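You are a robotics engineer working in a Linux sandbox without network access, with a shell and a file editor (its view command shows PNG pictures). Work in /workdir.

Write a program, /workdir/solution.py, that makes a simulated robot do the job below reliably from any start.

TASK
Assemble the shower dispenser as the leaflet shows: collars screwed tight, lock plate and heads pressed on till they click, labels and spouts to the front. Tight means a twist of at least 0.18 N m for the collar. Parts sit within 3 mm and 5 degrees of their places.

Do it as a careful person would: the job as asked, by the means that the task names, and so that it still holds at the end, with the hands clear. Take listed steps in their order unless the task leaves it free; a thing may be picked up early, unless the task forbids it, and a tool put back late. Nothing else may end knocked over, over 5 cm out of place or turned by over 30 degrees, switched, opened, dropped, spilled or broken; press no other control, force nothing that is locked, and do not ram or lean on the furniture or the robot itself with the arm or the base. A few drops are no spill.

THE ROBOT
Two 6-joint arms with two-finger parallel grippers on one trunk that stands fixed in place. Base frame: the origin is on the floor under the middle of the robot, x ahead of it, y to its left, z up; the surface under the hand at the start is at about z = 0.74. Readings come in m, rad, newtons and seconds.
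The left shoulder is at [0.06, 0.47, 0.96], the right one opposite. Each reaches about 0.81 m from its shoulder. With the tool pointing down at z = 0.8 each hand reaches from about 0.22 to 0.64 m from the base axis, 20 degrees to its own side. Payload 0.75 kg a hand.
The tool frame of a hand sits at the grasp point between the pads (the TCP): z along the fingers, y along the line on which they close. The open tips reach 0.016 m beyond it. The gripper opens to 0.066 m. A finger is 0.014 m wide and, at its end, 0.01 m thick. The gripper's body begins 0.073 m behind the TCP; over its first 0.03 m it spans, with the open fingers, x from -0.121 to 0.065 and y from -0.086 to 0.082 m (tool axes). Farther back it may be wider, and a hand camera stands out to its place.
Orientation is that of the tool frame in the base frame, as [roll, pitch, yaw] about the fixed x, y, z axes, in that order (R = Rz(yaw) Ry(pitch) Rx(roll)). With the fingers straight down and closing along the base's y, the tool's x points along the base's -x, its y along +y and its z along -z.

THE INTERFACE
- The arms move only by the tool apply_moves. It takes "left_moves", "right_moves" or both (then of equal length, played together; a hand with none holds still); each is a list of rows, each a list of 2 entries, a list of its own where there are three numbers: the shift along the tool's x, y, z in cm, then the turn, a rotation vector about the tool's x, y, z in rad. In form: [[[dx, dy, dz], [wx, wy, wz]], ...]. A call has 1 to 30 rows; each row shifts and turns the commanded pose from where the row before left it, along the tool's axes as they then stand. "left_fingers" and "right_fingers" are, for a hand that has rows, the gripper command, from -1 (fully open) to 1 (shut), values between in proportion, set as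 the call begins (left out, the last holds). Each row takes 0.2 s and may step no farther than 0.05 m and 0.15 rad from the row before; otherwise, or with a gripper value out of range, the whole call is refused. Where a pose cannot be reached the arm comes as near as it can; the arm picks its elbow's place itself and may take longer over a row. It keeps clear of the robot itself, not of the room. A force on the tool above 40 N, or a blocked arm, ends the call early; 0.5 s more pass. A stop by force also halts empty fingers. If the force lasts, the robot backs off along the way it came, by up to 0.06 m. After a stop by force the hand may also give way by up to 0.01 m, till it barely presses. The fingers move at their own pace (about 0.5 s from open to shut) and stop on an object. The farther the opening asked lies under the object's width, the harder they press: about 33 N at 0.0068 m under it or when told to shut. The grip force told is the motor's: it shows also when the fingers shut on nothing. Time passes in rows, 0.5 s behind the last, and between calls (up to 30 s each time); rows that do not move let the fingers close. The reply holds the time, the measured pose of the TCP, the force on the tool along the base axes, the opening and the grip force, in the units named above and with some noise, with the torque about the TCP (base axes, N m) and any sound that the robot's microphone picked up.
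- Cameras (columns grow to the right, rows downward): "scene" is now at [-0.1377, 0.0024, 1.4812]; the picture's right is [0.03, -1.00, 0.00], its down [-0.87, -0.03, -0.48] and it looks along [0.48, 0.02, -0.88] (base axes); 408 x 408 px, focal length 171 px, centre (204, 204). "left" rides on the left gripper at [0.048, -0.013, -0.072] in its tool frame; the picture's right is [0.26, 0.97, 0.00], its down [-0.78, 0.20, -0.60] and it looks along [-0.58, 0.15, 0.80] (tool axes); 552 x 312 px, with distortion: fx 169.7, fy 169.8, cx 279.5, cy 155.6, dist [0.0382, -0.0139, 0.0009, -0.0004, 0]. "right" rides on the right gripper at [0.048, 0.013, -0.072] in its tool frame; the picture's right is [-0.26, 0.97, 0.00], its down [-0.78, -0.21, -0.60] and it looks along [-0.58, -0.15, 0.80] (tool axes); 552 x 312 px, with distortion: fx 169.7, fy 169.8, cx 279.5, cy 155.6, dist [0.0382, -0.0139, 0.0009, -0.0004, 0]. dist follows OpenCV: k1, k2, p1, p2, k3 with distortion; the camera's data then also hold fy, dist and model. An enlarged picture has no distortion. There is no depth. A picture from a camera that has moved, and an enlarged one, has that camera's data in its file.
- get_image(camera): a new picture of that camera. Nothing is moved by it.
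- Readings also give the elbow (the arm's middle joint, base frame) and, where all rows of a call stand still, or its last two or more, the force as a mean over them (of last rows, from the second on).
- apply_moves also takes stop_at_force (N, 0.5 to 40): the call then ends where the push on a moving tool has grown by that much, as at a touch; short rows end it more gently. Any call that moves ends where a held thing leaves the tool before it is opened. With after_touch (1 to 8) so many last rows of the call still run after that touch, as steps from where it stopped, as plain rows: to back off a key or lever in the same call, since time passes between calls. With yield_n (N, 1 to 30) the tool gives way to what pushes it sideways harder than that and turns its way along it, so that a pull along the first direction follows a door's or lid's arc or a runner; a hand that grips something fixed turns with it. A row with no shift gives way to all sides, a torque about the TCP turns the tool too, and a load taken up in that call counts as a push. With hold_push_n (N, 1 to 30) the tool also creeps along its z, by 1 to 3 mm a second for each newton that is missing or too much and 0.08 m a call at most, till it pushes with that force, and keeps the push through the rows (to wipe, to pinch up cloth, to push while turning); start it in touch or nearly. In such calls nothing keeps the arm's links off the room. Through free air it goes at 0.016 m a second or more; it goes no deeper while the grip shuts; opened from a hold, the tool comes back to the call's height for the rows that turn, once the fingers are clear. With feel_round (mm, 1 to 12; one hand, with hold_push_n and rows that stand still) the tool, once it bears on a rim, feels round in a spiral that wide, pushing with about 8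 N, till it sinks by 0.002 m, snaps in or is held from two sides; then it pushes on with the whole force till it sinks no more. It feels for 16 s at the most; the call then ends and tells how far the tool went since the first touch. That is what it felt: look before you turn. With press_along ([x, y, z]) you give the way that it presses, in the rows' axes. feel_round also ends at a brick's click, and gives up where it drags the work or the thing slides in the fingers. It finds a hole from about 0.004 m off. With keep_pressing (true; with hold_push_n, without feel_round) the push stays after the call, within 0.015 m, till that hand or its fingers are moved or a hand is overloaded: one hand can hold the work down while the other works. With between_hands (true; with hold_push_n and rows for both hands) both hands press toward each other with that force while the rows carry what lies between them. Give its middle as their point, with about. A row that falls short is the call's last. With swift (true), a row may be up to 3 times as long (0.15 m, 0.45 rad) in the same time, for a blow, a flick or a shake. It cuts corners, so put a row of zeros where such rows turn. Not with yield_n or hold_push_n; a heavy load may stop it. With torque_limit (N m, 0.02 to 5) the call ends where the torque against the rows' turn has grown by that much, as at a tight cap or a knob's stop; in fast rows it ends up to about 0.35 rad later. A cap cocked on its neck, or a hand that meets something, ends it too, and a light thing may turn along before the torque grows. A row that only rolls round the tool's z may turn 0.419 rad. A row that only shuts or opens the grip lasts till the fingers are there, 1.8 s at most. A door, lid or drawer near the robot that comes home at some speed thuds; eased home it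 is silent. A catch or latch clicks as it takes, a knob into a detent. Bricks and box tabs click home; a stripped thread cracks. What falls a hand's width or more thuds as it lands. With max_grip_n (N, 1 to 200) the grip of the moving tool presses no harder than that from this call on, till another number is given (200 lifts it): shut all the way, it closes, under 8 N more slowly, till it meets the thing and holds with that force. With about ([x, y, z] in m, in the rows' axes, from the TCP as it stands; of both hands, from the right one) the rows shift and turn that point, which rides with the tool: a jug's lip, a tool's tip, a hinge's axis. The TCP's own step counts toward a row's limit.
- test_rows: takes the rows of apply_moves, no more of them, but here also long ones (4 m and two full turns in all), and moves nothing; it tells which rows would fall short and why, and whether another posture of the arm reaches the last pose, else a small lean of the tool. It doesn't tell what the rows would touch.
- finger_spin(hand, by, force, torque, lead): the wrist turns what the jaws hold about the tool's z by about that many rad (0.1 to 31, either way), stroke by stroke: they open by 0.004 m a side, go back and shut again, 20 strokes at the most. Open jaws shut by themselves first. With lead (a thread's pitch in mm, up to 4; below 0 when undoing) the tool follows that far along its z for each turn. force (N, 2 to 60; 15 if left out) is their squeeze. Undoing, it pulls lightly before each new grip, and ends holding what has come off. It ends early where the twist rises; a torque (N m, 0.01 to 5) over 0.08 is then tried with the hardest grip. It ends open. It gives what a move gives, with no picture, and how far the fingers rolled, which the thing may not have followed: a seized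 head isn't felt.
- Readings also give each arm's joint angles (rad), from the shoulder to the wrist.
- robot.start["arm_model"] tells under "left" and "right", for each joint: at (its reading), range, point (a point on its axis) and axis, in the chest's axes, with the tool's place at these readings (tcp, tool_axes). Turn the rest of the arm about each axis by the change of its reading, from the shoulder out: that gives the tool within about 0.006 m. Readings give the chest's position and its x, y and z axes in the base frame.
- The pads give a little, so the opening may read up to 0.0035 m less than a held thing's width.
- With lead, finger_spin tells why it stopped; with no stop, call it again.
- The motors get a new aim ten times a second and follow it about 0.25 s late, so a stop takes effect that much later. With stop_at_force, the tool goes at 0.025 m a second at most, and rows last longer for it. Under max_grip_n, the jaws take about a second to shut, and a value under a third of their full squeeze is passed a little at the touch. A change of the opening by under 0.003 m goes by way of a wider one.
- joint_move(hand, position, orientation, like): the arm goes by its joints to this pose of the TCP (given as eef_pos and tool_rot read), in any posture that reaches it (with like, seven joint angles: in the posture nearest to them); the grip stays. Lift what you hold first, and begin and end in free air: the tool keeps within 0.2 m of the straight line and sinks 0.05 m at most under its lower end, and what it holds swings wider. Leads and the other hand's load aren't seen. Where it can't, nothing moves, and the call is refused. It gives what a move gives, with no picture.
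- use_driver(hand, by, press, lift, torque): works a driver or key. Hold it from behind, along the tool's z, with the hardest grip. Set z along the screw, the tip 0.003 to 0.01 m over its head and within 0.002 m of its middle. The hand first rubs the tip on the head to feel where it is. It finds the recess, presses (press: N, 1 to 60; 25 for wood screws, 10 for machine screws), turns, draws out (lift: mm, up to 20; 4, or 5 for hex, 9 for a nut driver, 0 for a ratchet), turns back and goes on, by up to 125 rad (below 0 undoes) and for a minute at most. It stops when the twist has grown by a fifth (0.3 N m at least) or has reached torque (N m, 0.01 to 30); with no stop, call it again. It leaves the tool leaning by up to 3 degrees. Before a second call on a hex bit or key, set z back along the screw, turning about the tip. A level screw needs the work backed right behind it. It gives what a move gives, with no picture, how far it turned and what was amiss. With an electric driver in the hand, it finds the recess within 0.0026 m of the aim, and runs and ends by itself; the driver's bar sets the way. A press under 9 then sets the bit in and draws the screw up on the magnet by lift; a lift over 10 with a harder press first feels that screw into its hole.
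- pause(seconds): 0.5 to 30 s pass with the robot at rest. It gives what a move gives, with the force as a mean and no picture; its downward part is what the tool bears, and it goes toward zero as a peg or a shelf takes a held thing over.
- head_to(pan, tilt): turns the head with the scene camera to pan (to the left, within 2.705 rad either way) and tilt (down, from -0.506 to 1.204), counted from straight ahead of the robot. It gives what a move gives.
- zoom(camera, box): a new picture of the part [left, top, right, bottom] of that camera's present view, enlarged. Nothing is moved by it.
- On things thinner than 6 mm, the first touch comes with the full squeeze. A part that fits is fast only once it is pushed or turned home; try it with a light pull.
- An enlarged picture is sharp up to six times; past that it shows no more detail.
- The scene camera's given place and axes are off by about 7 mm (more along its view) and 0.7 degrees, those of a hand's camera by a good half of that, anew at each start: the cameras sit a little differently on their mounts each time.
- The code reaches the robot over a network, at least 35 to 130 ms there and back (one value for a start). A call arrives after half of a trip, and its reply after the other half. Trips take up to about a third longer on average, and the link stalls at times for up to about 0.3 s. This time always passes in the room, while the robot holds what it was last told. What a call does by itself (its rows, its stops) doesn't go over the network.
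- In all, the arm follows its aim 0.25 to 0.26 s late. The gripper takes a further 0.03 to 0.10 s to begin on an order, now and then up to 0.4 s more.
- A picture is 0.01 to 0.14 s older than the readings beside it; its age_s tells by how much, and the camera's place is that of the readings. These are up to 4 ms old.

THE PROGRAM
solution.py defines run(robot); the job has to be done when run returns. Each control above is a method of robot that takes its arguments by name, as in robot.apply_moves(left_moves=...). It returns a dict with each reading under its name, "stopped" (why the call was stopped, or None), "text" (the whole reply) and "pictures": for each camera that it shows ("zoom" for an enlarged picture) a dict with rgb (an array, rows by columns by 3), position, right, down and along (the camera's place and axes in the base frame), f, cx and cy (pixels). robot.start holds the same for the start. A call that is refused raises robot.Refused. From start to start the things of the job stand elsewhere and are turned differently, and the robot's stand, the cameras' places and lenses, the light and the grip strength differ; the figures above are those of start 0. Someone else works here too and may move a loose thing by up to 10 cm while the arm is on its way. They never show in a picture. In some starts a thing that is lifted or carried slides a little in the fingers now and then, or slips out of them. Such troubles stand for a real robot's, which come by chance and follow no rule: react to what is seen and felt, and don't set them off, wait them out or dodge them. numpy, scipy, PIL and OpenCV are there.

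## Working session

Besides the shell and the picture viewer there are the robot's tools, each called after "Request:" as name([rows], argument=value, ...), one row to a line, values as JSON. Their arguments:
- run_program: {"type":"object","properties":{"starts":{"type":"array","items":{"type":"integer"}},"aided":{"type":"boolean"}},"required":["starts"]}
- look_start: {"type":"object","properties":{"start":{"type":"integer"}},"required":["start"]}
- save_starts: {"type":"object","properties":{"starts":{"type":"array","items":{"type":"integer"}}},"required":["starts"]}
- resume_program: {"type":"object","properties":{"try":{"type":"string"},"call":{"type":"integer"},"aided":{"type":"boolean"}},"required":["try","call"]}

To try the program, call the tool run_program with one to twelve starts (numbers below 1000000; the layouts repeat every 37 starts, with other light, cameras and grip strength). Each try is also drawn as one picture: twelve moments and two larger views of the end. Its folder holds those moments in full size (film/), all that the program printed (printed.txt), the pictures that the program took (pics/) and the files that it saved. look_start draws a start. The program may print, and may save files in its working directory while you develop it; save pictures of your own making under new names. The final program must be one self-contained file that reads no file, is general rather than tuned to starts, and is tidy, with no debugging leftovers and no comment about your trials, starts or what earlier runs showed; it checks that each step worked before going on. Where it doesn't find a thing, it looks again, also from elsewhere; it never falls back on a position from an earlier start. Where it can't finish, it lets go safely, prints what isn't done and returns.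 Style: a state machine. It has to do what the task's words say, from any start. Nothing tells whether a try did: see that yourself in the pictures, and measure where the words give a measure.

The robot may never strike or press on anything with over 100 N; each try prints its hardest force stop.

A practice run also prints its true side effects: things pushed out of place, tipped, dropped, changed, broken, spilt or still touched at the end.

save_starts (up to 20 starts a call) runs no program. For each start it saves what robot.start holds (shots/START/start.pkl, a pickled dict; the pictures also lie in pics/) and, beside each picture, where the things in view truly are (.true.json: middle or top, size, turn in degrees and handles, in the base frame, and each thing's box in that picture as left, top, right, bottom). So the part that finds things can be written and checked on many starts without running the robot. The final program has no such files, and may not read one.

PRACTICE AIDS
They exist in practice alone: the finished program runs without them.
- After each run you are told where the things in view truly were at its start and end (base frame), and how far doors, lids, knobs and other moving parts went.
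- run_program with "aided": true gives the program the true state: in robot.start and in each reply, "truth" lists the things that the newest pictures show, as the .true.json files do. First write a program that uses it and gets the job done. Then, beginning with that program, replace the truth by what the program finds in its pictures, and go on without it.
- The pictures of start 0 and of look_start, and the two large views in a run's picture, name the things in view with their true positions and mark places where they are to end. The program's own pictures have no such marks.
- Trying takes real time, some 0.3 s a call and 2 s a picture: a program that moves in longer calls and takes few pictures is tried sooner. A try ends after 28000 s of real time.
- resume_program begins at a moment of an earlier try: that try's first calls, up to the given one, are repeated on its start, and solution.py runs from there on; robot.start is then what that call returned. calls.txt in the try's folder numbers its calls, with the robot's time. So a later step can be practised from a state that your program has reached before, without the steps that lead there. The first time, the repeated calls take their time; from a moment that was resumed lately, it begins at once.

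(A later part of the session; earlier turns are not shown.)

Request:
run_program(starts=[2001,2005,2006,2007,2009,2010,2013,2014,2015,2016,2017,2023])

```text
start 2001: the program ran to its end; ended at 1445 s after 1108 calls; force stops 0; side effects: none; picture: runs/040_start2001/film.png
truly, at the start (base frame, m): shampoo bottle middle [0.7, 0.247, 0.765], turned 119.0 degrees; pump middle [0.565, 0.24, 0.816], turned -90.0 degrees; conditioner bottle middle [0.506, 0.134, 0.803], turned -11.0 degrees; pump middle [0.565, 0.18, 0.816], turned -90.0 degrees; body wash bottle middle [0.389, 0.236, 0.803], turned 40.0 degrees; collar middle [0.377, -0.254, 0.758], turned -82.0 degrees; pump head middle [0.541, -0.275, 0.772], turned -90.0 degrees; collar middle [0.39, -0.315, 0.758], turned -90.0 degrees; pump head middle [0.541, -0.335, 0.772], turned -90.0 degrees; collar middle [0.39, -0.375, 0.758], turned -90.0 degrees; lock plate middle [0.56, -0.09, 0.766], turned -90.0 degrees; dispenser bracket middle [0.395, -0.06, 0.806], turned -90.0 degrees; dispenser parts board middle [0.465, -0.06, 0.792], turned -90.0 degrees; yellow cloth middle [0.469, 0.465, 0.746]
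truly, at the end (base frame, m): shampoo bottle middle [0.398, 0.005, 0.811], turned -90.0 degrees; pump middle [0.398, -0.06, 0.836], turned -57.0 degrees; conditioner bottle middle [0.398, -0.059, 0.811], turned -90.0 degrees; pump middle [0.398, 0.004, 0.836], turned -124.0 degrees; body wash bottle middle [0.398, -0.124, 0.811], turned -90.0 degrees; pump middle [0.398, -0.123, 0.836], turned -171.0 degrees; collar middle [0.398, 0.005, 0.862], turned -31.0 degrees; pump head middle [0.384, -0.124, 0.896], turned -90.0 degrees; collar middle [0.398, -0.059, 0.862], turned 34.0 degrees; pump head middle [0.384, -0.06, 0.896], turned -91.0 degrees; collar middle [0.398, -0.124, 0.862], turned 101.0 degrees; pump head middle [0.384, 0.004, 0.896], turned -90.0 degrees; lock plate middle [0.398, -0.06, 0.855], turned -90.0 degrees
Trouble: the part has slipped in the right hand.
The dispenser is assembled.

start 2005: the program ran to its end; ended at 1345 s after 1043 calls; force stops 0; side effects: none; picture: runs/040_start2005/film.png
truly, at the start (base frame, m): shampoo bottle middle [0.443, 0.345, 0.803], turned 104.0 degrees; pump middle [0.565, 0.29, 0.816], turned -90.0 degrees; conditioner bottle middle [0.475, 0.189, 0.803], turned 130.0 degrees; body wash bottle middle [0.376, 0.166, 0.803], turned 43.0 degrees; collar middle [0.39, -0.205, 0.758], turned -90.0 degrees; pump head middle [0.541, -0.225, 0.772], turned -90.0 degrees; collar middle [0.371, -0.258, 0.758], turned 151.0 degrees; pump head middle [0.555, -0.273, 0.761], turned 77.0 degrees; collar middle [0.39, -0.325, 0.758], turned -90.0 degrees; pump head middle [0.541, -0.345, 0.772], turned -90.0 degrees; lock plate middle [0.56, -0.04, 0.766], turned -90.0 degrees; dispenser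 bracket middle [0.395, -0.01, 0.806], turned -90.0 degrees; dispenser parts board middle [0.465, -0.01, 0.792], turned -90.0 degrees; yellow cloth middle [0.469, 0.515, 0.746]
truly, at the end (base frame, m): shampoo bottle middle [0.402, 0.056, 0.811], turned -91.0 degrees; pump middle [0.402, -0.008, 0.836], turned 1.0 degrees; conditioner bottle middle [0.403, -0.008, 0.811], turned -90.0 degrees; pump middle [0.401, 0.055, 0.836], turned -103.0 degrees; body wash bottle middle [0.404, -0.072, 0.811], turned -89.0 degrees; pump middle [0.403, -0.072, 0.836], turned -164.0 degrees; collar middle [0.402, 0.056, 0.862], turned -12.0 degrees; pump head middle [0.388, -0.008, 0.896], turned -90.0 degrees; collar middle [0.404, -0.072, 0.862], turned 66.0 degrees; pump head middle [0.33, -0.248, 0.776], turned -165.0 degrees; collar middle [0.403, -0.008, 0.862], turned -129.0 degrees; pump head middle [0.389, -0.073, 0.896], turned -88.0 degrees; lock plate middle [0.402, -0.008, 0.854], turned -89.0 degrees
Trouble: the head did not come into the fingers.
Not done: head on the pump in the green bottle.

start 2006: the program ran to its end; ended at 1344 s after 1038 calls; force stops 0; side effects: none; picture: runs/040_start2006/film.png
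truly, at the start (base frame, m): shampoo bottle middle [0.486, 0.35, 0.803], turned 162.0 degrees; pump middle [0.565, 0.39, 0.816], turned -90.0 degrees; conditioner bottle middle [0.671, 0.112, 0.772], turned 89.0 degrees; pump middle [0.565, 0.33, 0.816], turned -90.0 degrees; body wash bottle middle [0.358, 0.37, 0.803], turned -50.0 degrees; pump middle [0.565, 0.27, 0.816], turned -90.0 degrees; collar middle [0.39, -0.105, 0.758], turned -90.0 degrees; pump head middle [0.541, -0.125, 0.772], turned -90.0 degrees; collar middle [0.39, -0.165, 0.758], turned -90.0 degrees; pump head middle [0.548, -0.176, 0.762], turned 117.0 degrees; collar middle [0.402, -0.236, 0.758], turned 87.0 degrees; pump head middle [0.541, -0.245, 0.772], turned -90.0 degrees; lock plate middle [0.56, 0.06, 0.766], turned -90.0 degrees; dispenser bracket middle [0.395, 0.09, 0.806], turned -90.0 degrees; dispenser parts board middle [0.465, 0.09, 0.792], turned -90.0 degrees
truly, at the end (base frame, m): shampoo bottle middle [0.397, 0.153, 0.811], turned -90.0 degrees; pump middle [0.396, 0.088, 0.836], turned -91.0 degrees; conditioner bottle middle [0.396, 0.089, 0.811], turned -90.0 degrees; pump middle [0.397, 0.025, 0.836], turned -32.0 degrees; body wash bottle middle [0.396, 0.025, 0.811], turned -90.0 degrees; pump middle [0.397, 0.153, 0.836], turned -151.0 degrees; collar middle [0.396, 0.089, 0.862], turned 20.0 degrees; pump head middle [0.382, 0.088, 0.896], turned -90.0 degrees; collar middle [0.396, 0.025, 0.862], turned -175.0 degrees; pump head middle [0.384, 0.153, 0.896], turned -91.0 degrees; collar middle [0.397, 0.153, 0.862], turned -148.0 degrees; pump head middle [0.383, 0.025, 0.896], turned -90.0 degrees; lock plate middle [0.396, 0.089, 0.854], turned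 -90.0 degrees
The dispenser is assembled.

start 2007: the program ran to its end; ended at 1166 s after 955 calls; force stops 0; side effects: none; picture: runs/040_start2007/film.png
truly, at the start (base frame, m): shampoo bottle middle [0.31, 0.112, 0.803], turned 115.0 degrees; pump middle [0.465, 0.24, 0.816], turned -90.0 degrees; conditioner bottle middle [0.392, 0.099, 0.803], turned -119.0 degrees; pump middle [0.465, 0.18, 0.816], turned -90.0 degrees; body wash bottle middle [0.557, 0.222, 0.797], turned 154.0 degrees; pump middle [0.465, 0.12, 0.816], turned -90.0 degrees; collar middle [0.29, -0.255, 0.758], turned -90.0 degrees; pump head middle [0.441, -0.275, 0.772], turned -90.0 degrees; collar middle [0.29, -0.315, 0.758], turned -90.0 degrees; pump head middle [0.441, -0.335, 0.772], turned -90.0 degrees; collar middle [0.275, -0.36, 0.758], turned 89.0 degrees; pump head middle [0.441, -0.395, 0.772], turned -90.0 degrees; lock plate middle [0.46, -0.09, 0.766], turned -90.0 degrees; dispenser bracket middle [0.295, -0.06, 0.806], turned -90.0 degrees; dispenser parts board middle [0.365, -0.06, 0.792], turned -90.0 degrees; leaflet middle [0.676, -0.129, 0.873], turned -96.0 degrees
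truly, at the end (base frame, m): shampoo bottle middle [0.296, 0.005, 0.811], turned -90.0 degrees; pump middle [0.296, -0.124, 0.836], turned -37.0 degrees; conditioner bottle middle [0.296, -0.059, 0.811], turned -90.0 degrees; pump middle [0.295, 0.005, 0.836], turned -60.0 degrees; body wash bottle middle [0.295, -0.123, 0.811], turned -90.0 degrees; pump middle [0.296, -0.06, 0.836], turned -16.0 degrees; collar middle [0.296, -0.059, 0.862], turned 34.0 degrees; pump head middle [0.282, -0.124, 0.896], turned -90.0 degrees; collar middle [0.296, 0.005, 0.862], turned 65.0 degrees; pump head middle [0.282, -0.06, 0.896], turned -91.0 degrees; collar middle [0.295, -0.123, 0.862], turned -10.0 degrees; pump head middle [0.281, 0.005, 0.896], turned -91.0 degrees; lock plate middle [0.296, -0.059, 0.854], turned -90.0 degrees; yellow cloth middle [0.369, 0.465, 0.746]
The dispenser is assembled.

start 2009: the program ran to its end; ended at 1353 s after 1051 calls; force stops 0; side effects: none; picture: runs/040_start2009/film.png
truly, at the start (base frame, m): shampoo bottle middle [0.416, 0.347, 0.803], turned 76.0 degrees; pump middle [0.565, 0.44, 0.816], turned -90.0 degrees; conditioner bottle middle [0.494, 0.391, 0.803], turned -54.0 degrees; pump middle [0.565, 0.38, 0.816], turned -90.0 degrees; body wash bottle middle [0.712, 0.43, 0.765], turned 164.0 degrees; pump middle [0.565, 0.32, 0.816], turned -90.0 degrees; collar middle [0.39, -0.055, 0.758], turned -90.0 degrees; pump head middle [0.535, -0.081, 0.76], turned 22.0 degrees; collar middle [0.39, -0.115, 0.758], turned -90.0 degrees; pump head middle [0.541, -0.135, 0.772], turned -90.0 degrees; collar middle [0.39, -0.175, 0.758], turned -90.0 degrees; pump head middle [0.551, -0.223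, 0.76], turned -17.0 degrees; lock plate middle [0.56, 0.11, 0.766], turned -90.0 degrees; dispenser bracket middle [0.395, 0.14, 0.806], turned -90.0 degrees; dispenser parts board middle [0.465, 0.14, 0.792], turned -90.0 degrees
truly, at the end (base frame, m): shampoo bottle middle [0.397, 0.203, 0.811], turned -90.0 degrees; conditioner bottle middle [0.397, 0.138, 0.811], turned -90.0 degrees; pump middle [0.397, 0.203, 0.836], turned -87.0 degrees; body wash bottle middle [0.397, 0.074, 0.811], turned -90.0 degrees; pump middle [0.396, 0.138, 0.836], turned -135.0 degrees; collar middle [0.397, 0.138, 0.862], turned -157.0 degrees; pump head middle [0.382, 0.138, 0.896], turned -90.0 degrees; collar middle [0.397, 0.203, 0.862], turned 23.0 degrees; pump head middle [0.383, 0.074, 0.896], turned -90.0 degrees; collar middle [0.397, 0.074, 0.862], turned -144.0 degrees; pump head middle [0.383, 0.203, 0.896], turned -89.0 degrees; lock plate middle [0.397, 0.138, 0.854], turned -90.0 degrees
The dispenser is assembled.

start 2010: the program ran to its end; ended at 1272 s after 1021 calls; force stops 0; side effects: none; picture: runs/040_start2010/film.png
truly, at the start (base frame, m): shampoo bottle middle [0.33, 0.405, 0.803], turned -14.0 degrees; pump middle [0.515, 0.39, 0.816], turned -90.0 degrees; conditioner bottle middle [0.42, 0.353, 0.803], turned 59.0 degrees; pump middle [0.515, 0.33, 0.816], turned -90.0 degrees; body wash bottle middle [0.338, 0.261, 0.803], turned -128.0 degrees; pump middle [0.515, 0.27, 0.816], turned -90.0 degrees; collar middle [0.34, -0.105, 0.758], turned -90.0 degrees; pump head middle [0.492, -0.128, 0.76], turned 148.0 degrees; collar middle [0.359, -0.154, 0.758], turned -96.0 degrees; pump head middle [0.491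, -0.185, 0.772], turned -90.0 degrees; collar middle [0.339, -0.237, 0.758], turned -130.0 degrees; pump head middle [0.491, -0.245, 0.772], turned -90.0 degrees; lock plate middle [0.51, 0.06, 0.766], turned -90.0 degrees; dispenser bracket middle [0.345, 0.09, 0.806], turned -90.0 degrees; dispenser parts board middle [0.415, 0.09, 0.792], turned -90.0 degrees
truly, at the end (base frame, m): shampoo bottle middle [0.347, 0.152, 0.811], turned -90.0 degrees; pump middle [0.346, 0.089, 0.836], turned -11.0 degrees; conditioner bottle middle [0.347, 0.089, 0.811], turned -90.0 degrees; pump middle [0.346, 0.024, 0.836], turned -151.0 degrees; body wash bottle middle [0.346, 0.024, 0.811], turned -90.0 degrees; pump middle [0.347, 0.152, 0.836], turned 103.0 degrees; collar middle [0.347, 0.089, 0.862], turned 20.0 degrees; pump head middle [0.333, 0.025, 0.896], turned -91.0 degrees; collar middle [0.346, 0.024, 0.862], turned -59.0 degrees; pump head middle [0.332, 0.089, 0.896], turned -90.0 degrees; collar middle [0.347, 0.152, 0.862], turned -5.0 degrees; pump head middle [0.333, 0.152, 0.896], turned -89.0 degrees; lock plate middle [0.347, 0.088, 0.854], turned -90.0 degrees; yellow cloth middle [0.419, 0.615, 0.746]
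The dispenser is assembled.

start 2013: the program ran to its end; ended at 1247 s after 1027 calls; force stops 0; side effects: none; picture: runs/040_start2013/film.png
truly, at the start (base frame, m): shampoo bottle middle [0.324, 0.338, 0.803], turned 29.0 degrees; pump middle [0.565, 0.29, 0.816], turned -90.0 degrees; conditioner bottle middle [0.318, 0.181, 0.803], turned -19.0 degrees; pump middle [0.565, 0.23, 0.816], turned -90.0 degrees; body wash bottle middle [0.605, 0.363, 0.803], turned 66.0 degrees; pump middle [0.565, 0.17, 0.816], turned -90.0 degrees; collar middle [0.39, -0.205, 0.758], turned -90.0 degrees; pump head middle [0.541, -0.225, 0.772], turned -90.0 degrees; collar middle [0.39, -0.265, 0.758], turned -90.0 degrees; pump head middle [0.541, -0.285, 0.772], turned -90.0 degrees; collar middle [0.39, -0.325, 0.758], turned -90.0 degrees; pump head middle [0.571, -0.361, 0.758], turned 106.0 degrees; lock plate middle [0.56, -0.04, 0.766], turned -90.0 degrees; dispenser bracket middle [0.395, -0.01, 0.806], turned -90.0 degrees; dispenser parts board middle [0.465, -0.01, 0.792], turned -90.0 degrees; yellow cloth middle [0.469, 0.515, 0.746]
truly, at the end (base frame, m): shampoo bottle middle [0.397, 0.054, 0.811], turned -90.0 degrees; conditioner bottle middle [0.397, -0.01, 0.811], turned -90.0 degrees; pump middle [0.397, -0.01, 0.836], turned 166.0 degrees; body wash bottle middle [0.396, -0.074, 0.811], turned -90.0 degrees; collar middle [0.397, 0.054, 0.862], turned -25.0 degrees; pump head middle [0.383, 0.054, 0.896], turned -89.0 degrees; collar middle [0.397, -0.01, 0.862], turned 65.0 degrees; pump head middle [0.383, -0.01, 0.896], turned -90.0 degrees; collar middle [0.396, -0.074, 0.862], turned 8.0 degrees; pump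 head middle [0.381, -0.074, 0.896], turned -91.0 degrees; lock plate middle [0.397, -0.01, 0.854], turned -90.0 degrees
The dispenser is assembled.

start 2014: the program ran to its end; ended at 1397 s after 1280 calls; force stops 0; side effects: none; picture: runs/040_start2014/film.png
truly, at the start (base frame, m): shampoo bottle middle [0.262, 0.153, 0.803], turned -85.0 degrees; pump middle [0.515, 0.34, 0.816], turned -90.0 degrees; conditioner bottle middle [0.435, -0.081, 0.803], turned -31.0 degrees; pump middle [0.515, 0.28, 0.816], turned -90.0 degrees; body wash bottle middle [0.437, 0.307, 0.803], turned -177.0 degrees; pump middle [0.515, 0.22, 0.816], turned -90.0 degrees; collar middle [0.34, -0.155, 0.758], turned -90.0 degrees; pump head middle [0.474, -0.186, 0.76], turned -104.0 degrees; collar middle [0.34, -0.215, 0.758], turned -90.0 degrees; pump head middle [0.491, -0.235, 0.772], turned -90.0 degrees; collar middle [0.34, -0.275, 0.758], turned -90.0 degrees; pump head middle [0.491, -0.295, 0.772], turned -90.0 degrees; lock plate middle [0.51, 0.01, 0.766], turned -90.0 degrees; dispenser bracket middle [0.345, 0.04, 0.806], turned -90.0 degrees; dispenser parts board middle [0.415, 0.04, 0.792], turned -90.0 degrees; leaflet middle [0.731, 0.09, 0.873], turned -97.0 degrees
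truly, at the end (base frame, m): shampoo bottle middle [0.346, 0.102, 0.811], turned -90.0 degrees; pump middle [0.347, -0.026, 0.836], turned -46.0 degrees; conditioner bottle middle [0.346, 0.039, 0.811], turned -90.0 degrees; pump middle [0.347, 0.038, 0.836], turned -105.0 degrees; body wash bottle middle [0.347, -0.026, 0.811], turned -90.0 degrees; pump middle [0.346, 0.102, 0.836], turned 167.0 degrees; collar middle [0.346, 0.102, 0.862], turned 9.0 degrees; pump head middle [0.333, 0.102, 0.896], turned -90.0 degrees; collar middle [0.347, -0.026, 0.862], turned -50.0 degrees; pump head middle [0.333, -0.026, 0.896], turned -90.0 degrees; collar middle [0.346, 0.039, 0.862], turned -84.0 degrees; pump head middle [0.333, 0.038, 0.896], turned -91.0 degrees; lock plate middle [0.347, 0.038, 0.854], turned -90.0 degrees; yellow cloth middle [0.419, 0.565, 0.746]
Trouble: the plate does not go into its place.
Trouble: the plate does not go into its place.
The dispenser is assembled.

start 2015: the program ran to its end; ended at 1287 s after 994 calls; force stops 0; side effects: none; picture: runs/040_start2015/film.png
truly, at the start (base frame, m): shampoo bottle middle [0.586, 0.398, 0.765], turned 3.0 degrees; pump middle [0.465, 0.44, 0.816], turned -90.0 degrees; conditioner bottle middle [0.391, 0.214, 0.803], turned 7.0 degrees; pump middle [0.465, 0.38, 0.816], turned -90.0 degrees; body wash bottle middle [0.385, 0.297, 0.803], turned 69.0 degrees; pump middle [0.465, 0.32, 0.816], turned -90.0 degrees; collar middle [0.29, -0.055, 0.758], turned -90.0 degrees; pump head middle [0.441, -0.075, 0.772], turned -90.0 degrees; collar middle [0.275, -0.12, 0.758], turned -98.0 degrees; pump head middle [0.441, -0.135, 0.772], turned -90.0 degrees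; collar middle [0.276, -0.191, 0.758], turned 134.0 degrees; pump head middle [0.44, -0.205, 0.76], turned -153.0 degrees; lock plate middle [0.46, 0.11, 0.766], turned -90.0 degrees; dispenser bracket middle [0.295, 0.14, 0.806], turned -90.0 degrees; dispenser parts board middle [0.365, 0.14, 0.792], turned -90.0 degrees; leaflet middle [0.709, 0.129, 0.873], turned -78.0 degrees
truly, at the end (base frame, m): shampoo bottle middle [0.297, 0.202, 0.811], turned -90.0 degrees; pump middle [0.298, 0.202, 0.836], turned 179.0 degrees; conditioner bottle middle [0.297, 0.138, 0.811], turned -90.0 degrees; pump middle [0.298, 0.137, 0.836], turned -121.0 degrees; body wash bottle middle [0.297, 0.074, 0.811], turned -90.0 degrees; pump middle [0.297, 0.074, 0.836], turned 0.0 degrees; collar middle [0.297, 0.202, 0.862], turned -25.0 degrees; pump head middle [0.284, 0.138, 0.896], turned -92.0 degrees; collar middle [0.297, 0.138, 0.862], turned 3.0 degrees; pump head middle [0.283, 0.074, 0.896], turned -90.0 degrees; collar middle [0.297, 0.074, 0.862], turned -175.0 degrees; pump head middle [0.284, 0.202, 0.896], turned -91.0 degrees; lock plate middle [0.297, 0.138, 0.854], turned 90.0 degrees; yellow cloth middle [0.369, 0.665, 0.746]
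The dispenser is assembled.

start 2016: the program ran to its end; ended at 1311 s after 1013 calls; force stops 0; side effects: none; picture: runs/040_start2016/film.png
truly, at the start (base frame, m): shampoo bottle middle [0.339, 0.306, 0.803], turned 2.0 degrees; pump middle [0.415, 0.34, 0.816], turned -90.0 degrees; conditioner bottle middle [0.239, 0.216, 0.803], turned -3.0 degrees; pump middle [0.415, 0.28, 0.816], turned -90.0 degrees; body wash bottle middle [0.548, 0.294, 0.765], turned -128.0 degrees; pump middle [0.415, 0.22, 0.816], turned -90.0 degrees; collar middle [0.24, -0.155, 0.758], turned -90.0 degrees; pump head middle [0.417, -0.171, 0.76], turned 0.0 degrees; collar middle [0.24, -0.215, 0.758], turned -90.0 degrees; pump head middle [0.391, -0.235, 0.772], turned -90.0 degrees; collar middle [0.24, -0.275, 0.758], turned -90.0 degrees; pump head middle [0.41, -0.303, 0.762], turned 127.0 degrees; lock plate middle [0.41, 0.01, 0.766], turned -90.0 degrees; dispenser bracket middle [0.245, 0.04, 0.806], turned -90.0 degrees; dispenser parts board middle [0.315, 0.04, 0.792], turned -90.0 degrees; leaflet middle [0.663, -0.029, 0.873], turned -98.0 degrees
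truly, at the end (base frame, m): shampoo bottle middle [0.246, 0.104, 0.811], turned -90.0 degrees; pump middle [0.246, 0.04, 0.836], turned 132.0 degrees; conditioner bottle middle [0.245, 0.04, 0.811], turned -90.0 degrees; body wash bottle middle [0.245, -0.023, 0.811], turned -90.0 degrees; pump middle [0.246, 0.103, 0.836], turned -107.0 degrees; collar middle [0.246, 0.104, 0.862], turned -41.0 degrees; pump head middle [0.231, -0.023, 0.896], turned -91.0 degrees; collar middle [0.245, -0.023, 0.862], turned 1.0 degrees; pump head middle [0.232, 0.04, 0.896], turned -90.0 degrees; collar middle [0.245, 0.04, 0.862], turned 5.0 degrees; pump head middle [0.233, 0.104, 0.896], turned -92.0 degrees; lock plate middle [0.246, 0.04, 0.854], turned 90.0 degrees; yellow cloth middle [0.319, 0.565, 0.746]
The dispenser is assembled.

start 2017: the program ran to its end; ended at 1221 s after 1024 calls; force stops 0; side effects: none; picture: runs/040_start2017/film.png
truly, at the start (base frame, m): shampoo bottle middle [0.494, 0.174, 0.803], turned 161.0 degrees; conditioner bottle middle [0.486, -0.16, 0.803], turned -136.0 degrees; pump middle [0.565, 0.23, 0.816], turned -90.0 degrees; body wash bottle middle [0.659, 0.252, 0.793], turned -119.0 degrees; pump middle [0.565, 0.17, 0.816], turned -90.0 degrees; collar middle [0.39, -0.205, 0.758], turned -90.0 degrees; pump head middle [0.541, -0.225, 0.772], turned -90.0 degrees; collar middle [0.39, -0.265, 0.758], turned -90.0 degrees; pump head middle [0.541, -0.285, 0.772], turned -90.0 degrees; collar middle [0.39, -0.325, 0.758], turned -90.0 degrees; pump head middle [0.541, -0.345, 0.772], turned -90.0 degrees; lock plate middle [0.56, -0.04, 0.766], turned -90.0 degrees; dispenser bracket middle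 [0.395, -0.01, 0.806], turned -90.0 degrees; dispenser parts board middle [0.465, -0.01, 0.792], turned -90.0 degrees; yellow cloth middle [0.469, 0.515, 0.746]
truly, at the end (base frame, m): shampoo bottle middle [0.396, 0.055, 0.811], turned -90.0 degrees; pump middle [0.396, -0.009, 0.836], turned -14.0 degrees; conditioner bottle middle [0.396, -0.009, 0.811], turned -90.0 degrees; body wash bottle middle [0.396, -0.073, 0.811], turned -90.0 degrees; pump middle [0.395, -0.074, 0.836], turned -167.0 degrees; collar middle [0.396, 0.055, 0.862], turned 4.0 degrees; pump head middle [0.382, -0.074, 0.896], turned -90.0 degrees; collar middle [0.396, -0.009, 0.862], turned -85.0 degrees; pump head middle [0.382, -0.009, 0.896], turned -90.0 degrees; collar middle [0.396, -0.073, 0.862], turned -86.0 degrees; pump head middle [0.382, 0.055, 0.896], turned -91.0 degrees; lock plate middle [0.396, -0.009, 0.854], turned -90.0 degrees
Trouble: the fingers have met something beside the plate.
The dispenser is assembled.

start 2023: the program ran to its end; ended at 1230 s after 1029 calls; force stops 0; side effects: none; picture: runs/040_start2023/film.png
truly, at the start (base frame, m): shampoo bottle middle [0.361, 0.3, 0.803], turned -163.0 degrees; pump middle [0.465, 0.34, 0.816], turned -90.0 degrees; conditioner bottle middle [0.559, 0.354, 0.793], turned 174.0 degrees; pump middle [0.465, 0.28, 0.816], turned -90.0 degrees; body wash bottle middle [0.277, 0.227, 0.803], turned 14.0 degrees; pump middle [0.465, 0.22, 0.816], turned -90.0 degrees; collar middle [0.29, -0.155, 0.758], turned -90.0 degrees; pump head middle [0.468, -0.159, 0.758], turned -153.0 degrees; collar middle [0.29, -0.215, 0.758], turned -90.0 degrees; pump head middle [0.441,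 -0.235, 0.772], turned -90.0 degrees; collar middle [0.29, -0.275, 0.758], turned -90.0 degrees; pump head middle [0.441, -0.295, 0.772], turned -90.0 degrees; lock plate middle [0.46, 0.01, 0.766], turned -90.0 degrees; dispenser bracket middle [0.295, 0.04, 0.806], turned -90.0 degrees; dispenser parts board middle [0.365, 0.04, 0.792], turned -90.0 degrees; leaflet middle [0.69, 0.034, 0.873], turned -91.0 degrees
truly, at the end (base frame, m): shampoo bottle middle [0.295, 0.105, 0.811], turned -90.0 degrees; conditioner bottle middle [0.296, 0.041, 0.811], turned -90.0 degrees; body wash bottle middle [0.296, -0.024, 0.811], turned -90.0 degrees; collar middle [0.296, 0.041, 0.862], turned 34.0 degrees; pump head middle [0.281, 0.105, 0.896], turned -91.0 degrees; collar middle [0.296, -0.024, 0.862], turned -101.0 degrees; pump head middle [0.282, 0.041, 0.896], turned -90.0 degrees; collar middle [0.295, 0.105, 0.862], turned 1.0 degrees; pump head middle [0.282, -0.024, 0.896], turned -91.0 degrees; lock plate middle [0.296, 0.041, 0.854], turned 90.0 degrees; yellow cloth middle [0.369, 0.565, 0.746]
The dispenser is assembled.
```

View /workdir/runs/040_start2005/film.png

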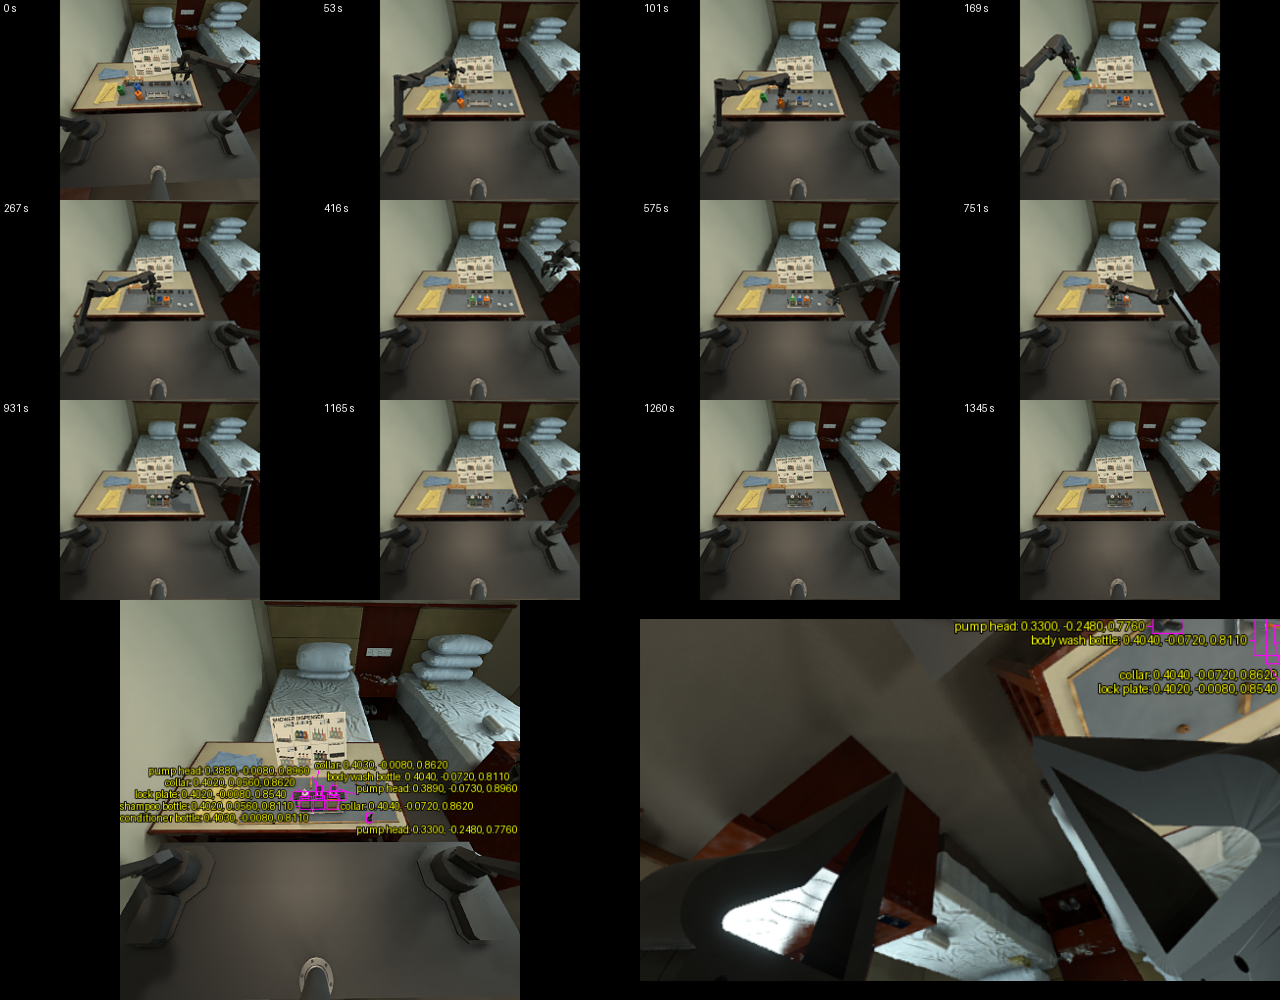

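```bash
cd /workdir && mkdir -p bak/s13final && cp solution.py bak/s13final/ && ls runs/040_start2005 runs/040_start2001 && head -5 runs/040_start2001/calls.txt | cut -c1-300 && grep -n -i "heard\|click\|snap\|thud" runs/040_start2001/calls.txt | cut -c1-250 | head -20; tail -75 runs/040_start2005/calls.txt | cut -c1-150
```

```text
runs/040_start2001:
calls.txt
film
film.png
pics
printed.txt
solution.py

runs/040_start2005:
calls.txt
film
film.png
pics
printed.txt
solution.py
1 3.1 s apply_moves
2 6.5 s apply_moves
3 7.8 s head_to
4 7.9 s get_image
5 8.1 s zoom
969 1246.9 s zoom
970 1250.9 s apply_moves
971 1251.0 s get_image
972 1251.2 s zoom
973 1252.3 s get_image
974 1252.5 s zoom
975 1255.4 s apply_moves
976 1257.6 s apply_moves
977 1259.6 s apply_moves
978 1259.7 s get_image
979 1259.8 s zoom
980 1259.9 s zoom
981 1260.0 s zoom
982 1260.1 s zoom
983 1260.2 s zoom
984 1260.3 s zoom
985 1275.8 s apply_moves
986 1278.4 s apply_moves
987 1278.5 s get_image
988 1278.7 s zoom
989 1280.0 s get_image
990 1280.1 s zoom
991 1283.5 s apply_moves
992 1286.1 s apply_moves
993 1286.2 s get_image
994 1286.3 s zoom
995 1286.4 s zoom
996 1286.5 s zoom
997 1286.6 s zoom
998 1286.7 s zoom
999 1286.8 s zoom
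1000 1293.9 s apply_moves
1001 1295.9 s apply_moves
1002 1296.0 s get_image
1003 1296.5 s zoom
1004 1302.1 s apply_moves
1005 1302.2 s get_image
1006 1302.4 s zoom
1007 1307.2 s apply_moves
1008 1307.3 s get_image
1009 1307.5 s zoom
1010 1308.8 s get_image
1011 1309.1 s zoom
1012 1312.1 s apply_moves
1013 1314.3 s apply_moves
1014 1316.5 s apply_moves
1015 1316.5 s get_image
1016 1316.6 s zoom
1017 1316.7 s zoom
1018 1316.8 s zoom
1019 1316.9 s zoom
1020 1317.0 s zoom
1021 1317.1 s zoom
1022 1324.3 s apply_moves
1023 1326.5 s apply_moves
1024 1326.6 s get_image
1025 1326.8 s zoom
1026 1331.2 s apply_moves
1027 1333.6 s apply_moves
1028 1333.7 s get_image
1029 1333.9 s zoom
1030 1337.0 s apply_moves
1031 1337.1 s get_image
1032 1337.2 s zoom
1033 1338.3 s get_image
1034 1338.4 s zoom
1035 1342.1 s apply_moves
1036 1344.8 s apply_moves
1037 1344.9 s get_image
1038 1345.0 s zoom
1039 1345.0 s zoom
1040 1345.1 s zoom
1041 1345.2 s zoom
1042 1345.3 s zoom
1043 1345.4 s zoom
```

```bash
cd /workdir && ls runs/040_start2005/pics | grep png | tail -90 | tr '\n' ' '; cat mont.py | head -30; sed -n 1,370p src/f_things.py
```

```text
769_right.png 770_zoom.png 774_right.png 775_zoom.png 777_right.png 778_zoom.png 787_right.png 788_zoom.png 799_right.png 800_zoom.png 803_right.png 804_zoom.png 808_right.png 809_zoom.png 811_right.png 812_zoom.png 817_right.png 818_zoom.png 821_right.png 822_zoom.png 823_right.png 824_zoom.png 828_right.png 829_zoom.png 832_right.png 833_zoom.png 842_right.png 843_zoom.png 845_right.png 846_zoom.png 849_right.png 850_zoom.png 852_right.png 853_zoom.png 858_right.png 859_zoom.png 865_right.png 866_zoom.png 869_right.png 870_zoom.png 872_right.png 873_zoom.png 884_right.png 885_zoom.png 887_right.png 888_zoom.png 895_right.png 896_zoom.png 899_right.png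 900_zoom.png 904_right.png 905_zoom.png 912_right.png 913_zoom.png 917_right.png 918_zoom.png 922_right.png 923_zoom.png 928_right.png 929_zoom.png 932_right.png 933_zoom.png 944_right.png 945_zoom.png 948_right.png 949_zoom.png 957_right.png 958_zoom.png 961_right.png 962_zoom.png 965_right.png 966_zoom.png 968_right.png 969_zoom.png 978_scene.png 979_zoom.png 980_zoom.png 981_zoom.png 982_zoom.png 983_zoom.png 984_zoom.png 987_right.png 988_zoom.png 991_scene.png 992_zoom.png 993_zoom.png 994_zoom.png 995_zoom.png 996_zoom.png 997_zoom.png import sys
from PIL import Image, ImageDraw
def mont(files,out,cols,scale=1.0):
    ims=[Image.open(f).convert('RGB') for f in files]
    w=max(i.width for i in ims);h=max(i.height for i in ims)
    w=int(w*scale);h=int(h*scale)
    rows=(len(ims)+cols-1)//cols
    M=Image.new('RGB',(w*cols,h*rows))
    for k,(i,f) in enumerate(zip(ims,files)):
        i=i.resize((int(i.width*scale),int(i.height*scale)),Image.LANCZOS)
        ImageDraw.Draw(i).text((2,2),f.split('/')[-1],fill=(255,255,0))
        M.paste(i,((k%cols)*w,(k//cols)*h))
    M.save(out)
if __name__=='__main__':
    mont(sys.argv[4:],sys.argv[1],int(sys.argv[2]),float(sys.argv[3]))
# ---------------------------------------------------------------- the loose parts, and how to find one in pictures


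def ramp(value, low, high):
    return np.clip((value - low) / (high - low), 0, 1)


def tint(view, colour):
    """How much each pixel has one of the parts' colours, judged against the colour of the board's mat."""
    if colour not in view.maps:
        r, g, b = np.moveaxis(np.log(view.smooth + 6) - np.log(view.mat + 6).astype(np.float32), 2, 0)
        pale = ramp(np.hypot(r - g - 0.15, b - g + 0.1), 0.4, 0.25)
        view.maps[colour] = {
            'green': lambda: ramp(2 * g - r - b, 0.25, 0.6) * ramp(g - r, 0.05, 0.2),
            'blue': lambda: ramp(b - r, 0.4, 0.65) * ramp(b - g, 0.1, 0.25),
            'orange': lambda: ramp(r - b, 0.9, 1.25) * ramp(r, -0.3, 0.1) * ramp(r - g, 0.95, 0.8),
            'white': lambda: ramp(r + g + b, 0.3, 1.2) * pale,
            'black': lambda: ramp(r + g + b, -0.3, -1.3) * pale}[colour]().astype(np.float32)
    return view.maps[colour]


def tinted_edges(view, colour, blur):
    if (colour, blur) not in view.maps:
        own = cv2.GaussianBlur(grain(tint(view, colour), 0.12), (0, 0), blur) * max(1.0, blur / 1.5)
        view.maps[colour, blur] = 0.6 * view.edges(blur) + 0.4 * own
    return view.maps[colour, blur]


def ground(P):
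    """The height of the board or the table under each point."""
    (x0, y0, x1, y1), x, y = BOARD * MM, P[..., 0], P[..., 1]
    return np.where((x > x0) & (x < x1) & (y > y0) & (y < y1), 0, TABLE_Z * MM)


def fan(most, step):
    return np.arange(-most, most + 1, step)


def around(radius, heights, count=6, phase=0.0):
    angles = phase + np.arange(count) * 2 * np.pi / count
    return np.array([(radius * np.cos(a), radius * np.sin(a), z) for z in heights for a in angles]) * MM


class Kind:
    """A kind of part. Its core is a few points that show its colour; rests are the ways it can lie (turns about
    x and then y, in degrees), stands those in which it can be set down; homes are the holders it may be in; it
    looks the same after a turn by its period."""

    def __init__(self, name, shape, core, rests, stands, period, homes=()):
        self.name, self.shape, self.core, self.period = name, shape, core, period
        self.rests, self.stands = (spin(Y, np.array(turns)[:, 1] * DEG) @ spin(X, np.array(turns)[:, 0] * DEG)
                                   for turns in (rests, stands))
        self.homes = [shift(*vec(*place) * MM) for place in homes]
        self.hull = shape.hull
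        self.skin = np.vstack([self.hull[::len(self.hull) // 16 + 1], shape.table[::len(shape.table) // 40, :3]])
        self.bounds = np.array([self.hull.min(0), self.hull.max(0)])
        self.middle = self.bounds.mean(0)
        self.radius = length(self.hull - self.middle).max()

    def grounded(self, poses):
        P = carry(poses, self.hull)
        return shift(z=(ground(P) - P[..., 2]).max(-1)) @ poses

    def centre(self, poses):
        return poses[..., :3, :3] @ self.middle + poses[..., :3, 3]

    def turned(self, poses, rotvecs):
        """Poses turned about the part's middle."""
        return nudged(poses @ shift(*self.middle), np.concatenate([0 * rotvecs, rotvecs], -1)) @ shift(*-self.middle)


BOTTLE = Kind('bottle', bottle_shape(), np.vstack([around(28, (7, 85), 4, np.pi / 4), around(9, (99,), 3)]),
              [(0, 0)] * 3 + [(90, 0)] * 3 + [(a, b) for a in (15, 35, 50, 65, 78) for b in (-15, 0, 15)],
              [(0, 0), (90, 0), (-90, 0), (0, 90), (0, -90)], np.pi / 2)
PUMP = Kind('pump', pump_shape(), np.vstack([around(7, (1,), 4), around(0, (-20, -8, 10, 16, 26), 1)]),
            [(96, 0), (83, 0), (60, 0), (40, 0)], [(96, 0)], 0, [(RACK_X, y, RACK_TOP) for y in RACK_YS])
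COLLAR = Kind('collar', collar_shape(), around(12, (14,), 8),
              [(0, 0)] * 3 + [(180, 0), (90, 0), (25, 0)], [(0, 0), (90, 0)], 0, [(-5, y, 0) for y in COLLAR_YS])
PLATE = Kind('plate', plate_shape(),
             np.array([(x, y, 4) for x in (-15, 15) for y in (-110, -90, -32, 32, 90, 110)]) * MM,
             [(0, 0), (0, 0), (4, 0), (9, 0), (0, 18)], [(0, 0)], np.pi, [PLATE_REST])
HEAD = Kind('head', head_shape(),
            np.vstack([around(8, (16,), 5), np.array([(x, 0, 17) for x in (-18, -26, -34)]) * MM]),
            [(0, 0), (0, -21), (93, -12), (-93, -12)] * 2
            + [(20, -10), (-20, -10), (0, 30), (50, -20), (-50, -20), (180, 0)],
            [(0, 0), (90, -12), (-90, -12)], 2 * np.pi, [(PEG_X, y, PEG_TOP) for y in PEG_YS])


PLAY = spread(0.7, 0.7, 0.4, 0.3, 0.3, 1)
SLID, WRENCHED = spread(4, 0.5, 4, 1.5, 4, 1.5), spread(3, 0.5, 3, 2, 10, 2)


class Thing(Body):
    def __init__(self, kind, colour):
        super().__init__(kind.shape, kind.homes[len(kind.homes) // 2] if kind.homes else np.eye(4))
        self.kind, self.colour = kind, colour
        self.name = colour + ' ' + kind.name if kind is BOTTLE else kind.name
        self.found = self.sure = self.fast = self.level = False
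        self.seat = None
        self.doubt = spread(20, 20, 20, 20, 20, 20)
        self.credit, self.presses = 0.0, 0
        self.faces = np.zeros(4)
        self.mishaps, self.eyes, self.visits = {}, [], []

    @property
    def centre(self):
        return self.kind.centre(self.pose)

    @property
    def held(self):
        return self.parent is not None and self.seat is None

    @property
    def placed(self):
        return self.seat is not None and self.seat.done

    def stirs(self, focus):
        """Whether work on some parts may move this one. In its place, only work on its own bottle does."""
        if self in focus or not self.placed:
            return True
        return not self.fast and any(part.rides(self if self.kind is BOTTLE else self.seat.on) for part in focus)

    def prior(self):
        """Where the part is expected on what carries it, and how closely. In a seat it only stirs within the play."""
        if self.placed:
            away = offset(self.seat.middle(), self.local)
            share = 2 / max(np.sqrt(away @ np.linalg.solve(PLAY, away)), 2.1)
            return nudged(self.seat.middle(), share * away), 0.9 * self.doubt + 0.1 * PLAY
        return self.resting(self.doubt + spread(0.3, 0.1 if self.held else 0.3, 0.3, 0.3, 0.4, 0.3))

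    def slipping(self, doubt):
        """A doubt about how a held part has slid and turned between the pads, as one about its own origin."""
        lever = np.eye(6)
        lever[:3, 3:] = np.cross(np.eye(3), self.local[:3, 3] - 8 * MM * Z).T
        return lever @ doubt @ lever.T

    def resting(self, doubt):
        """The pose and a doubt about it; a small part that seems nearly to stand on the ground or a holder does so."""
        if self.parent is None and self.kind in (HEAD, COLLAR) and lean(self.local) < 7 * DEG:
            pose = self.kind.turned(self.local, np.cross(self.local[:3, 2], Z))
            homes = [home[2, 3] for home in self.kind.homes if length(offset(home, pose)[:2]) < 4 * MM]
            gap = min((floor - pose[2, 3] for floor in homes + [ground(pose[:3, 3])]), key=abs)
            if abs(gap) < 4 * MM:
                free = np.diag([1, 1, 0, 0, 0, 1])
                return shift(z=gap) @ pose, free @ doubt @ free + spread(0.2, 0.2, 0.4, 0.4, 0.4, 0.2)
        return self.local, doubt

    def labelled(self):
        """Whether it is known which side has the label, if any; the part's axes are turned to have it in front."""
        if self.kind is not BOTTLE:
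            return True
        k = self.faces.argmax()
        second, best = np.sort(self.faces)[-2:]
        if best >= 0 and best > 3 * second:
            self.local, self.faces = self.local @ spin(Z, k * np.pi / 2), np.roll(self.faces, -k)
            return True
        if best != 0:
            self.faces = np.zeros(4)
        return False


class Clues:
    """What one view tells of a part within some distance of a point: how far off the known bodies are at each
    pixel, where the part's colour stands out, and the rays through those pixels that no known body accounts for."""

    def __init__(self, view, thing, blockers, near, within):
        self.view, self.thing = view, thing
        self.eye = view.camera.pose[:3, 3]
        v, u = np.mgrid[1:view.rgb.shape[0]:3, 1:view.rgb.shape[1]:3]
        rays = view.rays(np.c_[u.ravel(), v.ravel()])
        far = ranges(blockers, self.eye, rays).reshape(u.shape).astype(np.float32)
        self.far = cv2.erode(far, np.ones((3, 3))) + 8 * MM
        way = (self.eye[2] - 10 * MM) / np.maximum(-rays[:, 2], 0.05)
        close = length((self.eye + rays * way[:, None] - near)[:, :2]) < within
        colour = tint(view, thing.colour)[v, u]
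        size = thing.kind.radius * view.f[0] / length(self.eye - near) / 3
        self.colour = np.clip(1.4 * (colour - 0.9 * cv2.GaussianBlur(colour, (0, 0), min(size, 30))), 0, 1)
        self.rays = rays[close & (self.far.ravel() > way) & (self.colour.ravel() > 0.35)]
        self.some = RANDOM.permutation(self.rays)[:30].astype(np.float32)

    def shown(self, Q):
        uv = self.view.pixels(Q)
        return uv, self.view.holds(uv) & (length(Q) < sample(self.far, (uv - 1) / 3))

    def guesses(self, count):
        """Resting poses that put some point of the part's core on one of the rays."""
        kind = self.thing.kind
        rays = RANDOM.choice(self.rays, count)
        rest = spin(Z, RANDOM.uniform(-np.pi, np.pi, count)) @ RANDOM.choice(kind.rests, count)
        anchor = (rest[:, :3, :3] @ RANDOM.choice(kind.core, count)[..., None])[..., 0]
        height = anchor[:, 2] - (rest[:, 2, :3] @ kind.hull.T).min(1)
        spots = np.zeros((count, 3))
        for _ in range(2):
            spots = self.eye + rays * ((height + ground(spots) - self.eye[2]) / np.minimum(rays[:, 2], -0.05))[:, None]
        return kind.grounded(frame(p=spots - anchor) @ rest)

    def colouring(self, local):
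        """How far the part has its colour at each pose (in the camera's axes); a bottle also has to cover the rays."""
        kind = self.thing.kind
        uv, shown = self.shown(carry(local, kind.core.astype(np.float32)))
        merit = 0.35 * dot(sample(self.colour, (uv - 1) / 3), shown) / (shown.sum(1) + 1.5)
        if kind is BOTTLE:
            rays = np.moveaxis(self.some @ self.view.camera.pose[:3, :3] @ local[:, :3, :3], 2, 0) + 1e-9
            low, high = ((bound - inv(local)[:, :3, 3]).T[..., None] / rays for bound in kind.bounds)
            merit += 0.4 * np.sum(np.minimum(low, high).max(0) < np.maximum(low, high).min(0), 1) / (len(self.some) + 1)
        return merit

    def edging(self, local, blur):
        """How well the picture's edges run along the part's at each pose."""
        shape, view = self.thing.shape, self.view
        P, T, facing, _ = shape.outline(inv(local)[:, :3, 3], np.linspace(0, len(shape.table) - 1, 90).astype(int))
        uv, shown = self.shown(carry(local, P))
        ways = doubled(view.pixels(carry(local, P + 0.5 * MM * T)) - uv)
        pixels = blur * view.f[0] / np.median(length(local[:, :3, 3]))
        edges = tinted_edges(view, self.thing.colour, float(np.clip(round(2 * pixels) / 2, 1, 6)))
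        shown &= facing
        return dot(dot(sample(edges, uv), ways), shown) / (0.7 * shown.sum(1) + 0.3 * facing.sum(1) + 3)


def likeness(clues, poses, blur=None):
    """A quick measure of how well each of many poses fits the pictures: by colour, and with a blur (m) by edges."""
    total, weights = np.zeros((2, len(poses)))
    for clue in clues:
        local = (inv(clue.view.camera.pose) @ poses).astype(np.float32)
        middle = clue.thing.kind.centre(local)
        weight = clue.view.holds(clue.view.pixels(middle), 10) * clue.view.f[0] / length(middle)
        some = np.flatnonzero(weight)
        if len(some):
            edging = clue.edging(local[some], blur) if blur else 0
            total[some] += weight[some] * (clue.colouring(local[some]) + edging)
        weights += weight
    return total / (weights + 0.05 * weights.max() + 1e-9)


def refine(thing, views, blockers, covariance, search=False):
    """Fits a part to the pictures from its present pose, and tells how well they bear it out (0 to 1)."""
    start, blockers = thing.local, blockers + [thing]
    if search:
        seek(views, [thing], blockers, thing, covariance)
    thing.doubt = fit(views, [thing], blockers, {thing: (start, covariance)})[thing]
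    return credit(thing, views, blockers)


def relocate(mover, views, blockers, covariance):
    """Tries a pose farther off for a body with all that rides on it, and keeps it if it fits clearly better."""
    start, group = mover.local, [body for body in blockers if body.rides(mover)]
    before = support(views, group, blockers)[0]
    if before < 0.8:
        seek(views[-1:], group, blockers, mover, covariance)
        fit(views, group, blockers, {mover: (start, covariance)})
        if support(views, group, blockers)[0] > before + 0.06:
            return True
    mover.local = start
    return False


def credit(thing, views, blockers):
    """How well the pictures bear a part out at its pose, by its edges, its colour and how much of it shows."""
    others = [body for body in blockers if body is not thing]
    share, count = support(views, [thing], others + [thing], evenly=True)
    whole = sum(trace.count for trace in trace_all(views, [thing], [thing]))
    core = carry(thing.pose, thing.kind.core)
    colour = np.concatenate([sample(tint(view, thing.colour), view.project(core[view.sees(core, others)]))
                             for view in views])
    coloured, shown = ramp(colour.sum() / (len(colour) + 0.5), 0.1, 0.6), min(1, 2.2 * count / (whole + 20))
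    return share * (0.7 + 0.3 * coloured) * shown ** 0.5


def intrusion(poses, points, bodies):
    """How deep some points of a part would reach into one of the bodies, at each of its poses."""
    depths = [-body.shape.outside(carry(inv(body.pose) @ poses, points)).min(-1) for body in bodies]
    return np.max(depths + [np.zeros(poses.shape[:-2])], 0)


def sift(thing, views, clues, poses, blockers, grounded):
    """Improves the likeliest of many poses of a part, on the ground or off it. Gives a few, each with its credit."""
    kind, solid = thing.kind, blockers if grounded else []
    poses = poses[np.argsort(-likeness(clues, poses) - 0.12 * RANDOM.random(len(poses)))[:2000]]

    def vary(poses):
        steps = RANDOM.standard_normal((len(poses), 6)) * size
        steps[:, 3:] *= 1.2 / kind.radius
        steps[:, 3:5] *= RANDOM.random((len(poses), 1)) < 0.4
        poses = frame(p=steps[:, :3]) @ kind.turned(poses, steps[:, 3:])
        return kind.grounded(poses) if grounded else poses

    for size, keep in ((5, 80), (3.5, 50), (2.5, 30), (1.8, 20), (1.2, 14), (0.8, 10)):
        size *= np.sqrt(kind.radius / 0.06) * MM
        poses = poses[intrusion(poses, np.vstack([kind.core, kind.middle]), solid) < 1 * MM]
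        if not len(poses):
            return []
        poses = climb(lambda trials: likeness(clues, trials, 0.6 * size), poses, vary, keep, 20)
    results, tried, before = [], [], (thing.local, thing.doubt)
    for pose in poses[np.argsort(-likeness(clues, poses, 0.6 * size))]:
        if len(tried) < 4 and not any(apart(kind, pose, other) < 2 * MM for other in tried):
            tried.append(pose)
            thing.local = pose
            merit = refine(thing, showing(views, thing.centre), blockers, spread(4, 4, 1, 3, 3, 6))
            merit *= 1 - 0.6 * (intrusion(thing.local, np.vstack([kind.core, kind.middle]), solid) > 1 * MM)
            merit *= 1 - 0.3 * ramp(intrusion(thing.local, kind.shape.table[:, :3], solid), 2 * MM, 5 * MM)
            results.append((merit, thing.local))
    thing.local, thing.doubt = before
    return results


def hunt(thing, views, blockers, near, within):
    """Seeks a part lying on the ground within some distance of a point."""
    clues = [Clues(view, thing, blockers, near, within) for view in views]
    most = max(len(clue.rays) for clue in clues)
    if most < 2:
        return []
    clues = [clue for clue in clues if len(clue.rays) > 0.1 * most]
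    poses = np.concatenate([clue.guesses(int(5000 * len(clue.rays) / most)) for clue in clues])
    return sift(thing, views, clues, poses, blockers, True)


def perched(thing, views, blockers, seat):
    """Seeks a part that has stayed askew on top of its seat."""
    clues = [Clues(view, thing, blockers, seat[:3, 3], 0.1) for view in showing(views, seat[:3, 3])]
    poses = shift(z=8 * MM) @ seat @ spin(Z, RANDOM.uniform(-np.pi, np.pi, 5000))
    tilt = np.arctan(0.4 * 44 * MM / max(thing.kind.radius, 44 * MM)) / DEG
    poses = nudged(poses, scatter(spread(3, 3, 4, tilt, tilt, 1), len(poses)))
    results = sift(thing, views, clues, poses, blockers, False)
    return [(0.9 * merit, pose) for merit, pose in results if -2 * MM < pose[2, 3] - seat[2, 3] < 25 * MM]


def twisted(thing, views, blockers):
    """Seeks a held part that has turned or slid far between the pads. Gives poses on the tool with their credit."""
    tool, held, pinch, results, n = thing.parent, thing.local, shift(z=8 * MM), [], 2000
    thing.attach(None)
    clues = [Clues(view, thing, blockers, thing.centre, 1) for view in views]
    for angle in fan(105, 30) * DEG:
        turns = nudged(pinch @ spin(Y, RANDOM.normal(angle, 15 * DEG, n)), scatter(SLID, n))
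        poses = tool.pose @ turns @ inv(pinch) @ held @ spin(Z, RANDOM.normal(0, 0.35 * (thing.kind is HEAD), n))
        results += sift(thing, views, clues, poses, blockers, False)
    thing.attach(tool)
    return [(merit, inv(tool.pose) @ pose) for merit, pose in results]


def showing(views, point):
    return [view for view in views if view.holds(view.project(point), -20)] or views[:1]


def aligned(kind, pose, like):
    """Of the poses in which a part looks the same, the one nearest to another."""
    R = pose[:3, :3].T @ like[:3, :3]
    angle = np.arctan2(R[1, 0] - R[0, 1], R[0, 0] + R[1, 1])
    return pose @ spin(Z, angle - wrap(angle, kind.period) if kind.period else angle)


def apart(kind, A, B):
    """How far a part's farthest corner lies between two poses."""
    return length(carry(aligned(kind, A, B), kind.hull) - carry(B, kind.hull)).max()


def on_holder(thing, views, blockers, home):
    """The credit and the pose of a part if it is in a holder, turned as fits best."""
    before, views = (thing.local, thing.doubt), showing(views, home[:3, 3])
    if thing.kind is HEAD:
        poses = home @ spin(Z, np.arange(0, 360, 5) * DEG)
        clues = [Clues(view, thing, blockers, home[:3, 3], 0.1) for view in views]
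        home = poses[likeness(clues, poses, 1.2 * MM).argmax()]
    thing.local = inv(thing.base) @ home
    result = refine(thing, views, blockers, spread(1, 1, 0.5, 1, 1, 3), search=True), thing.local
    thing.local, thing.doubt = before
    return result
```

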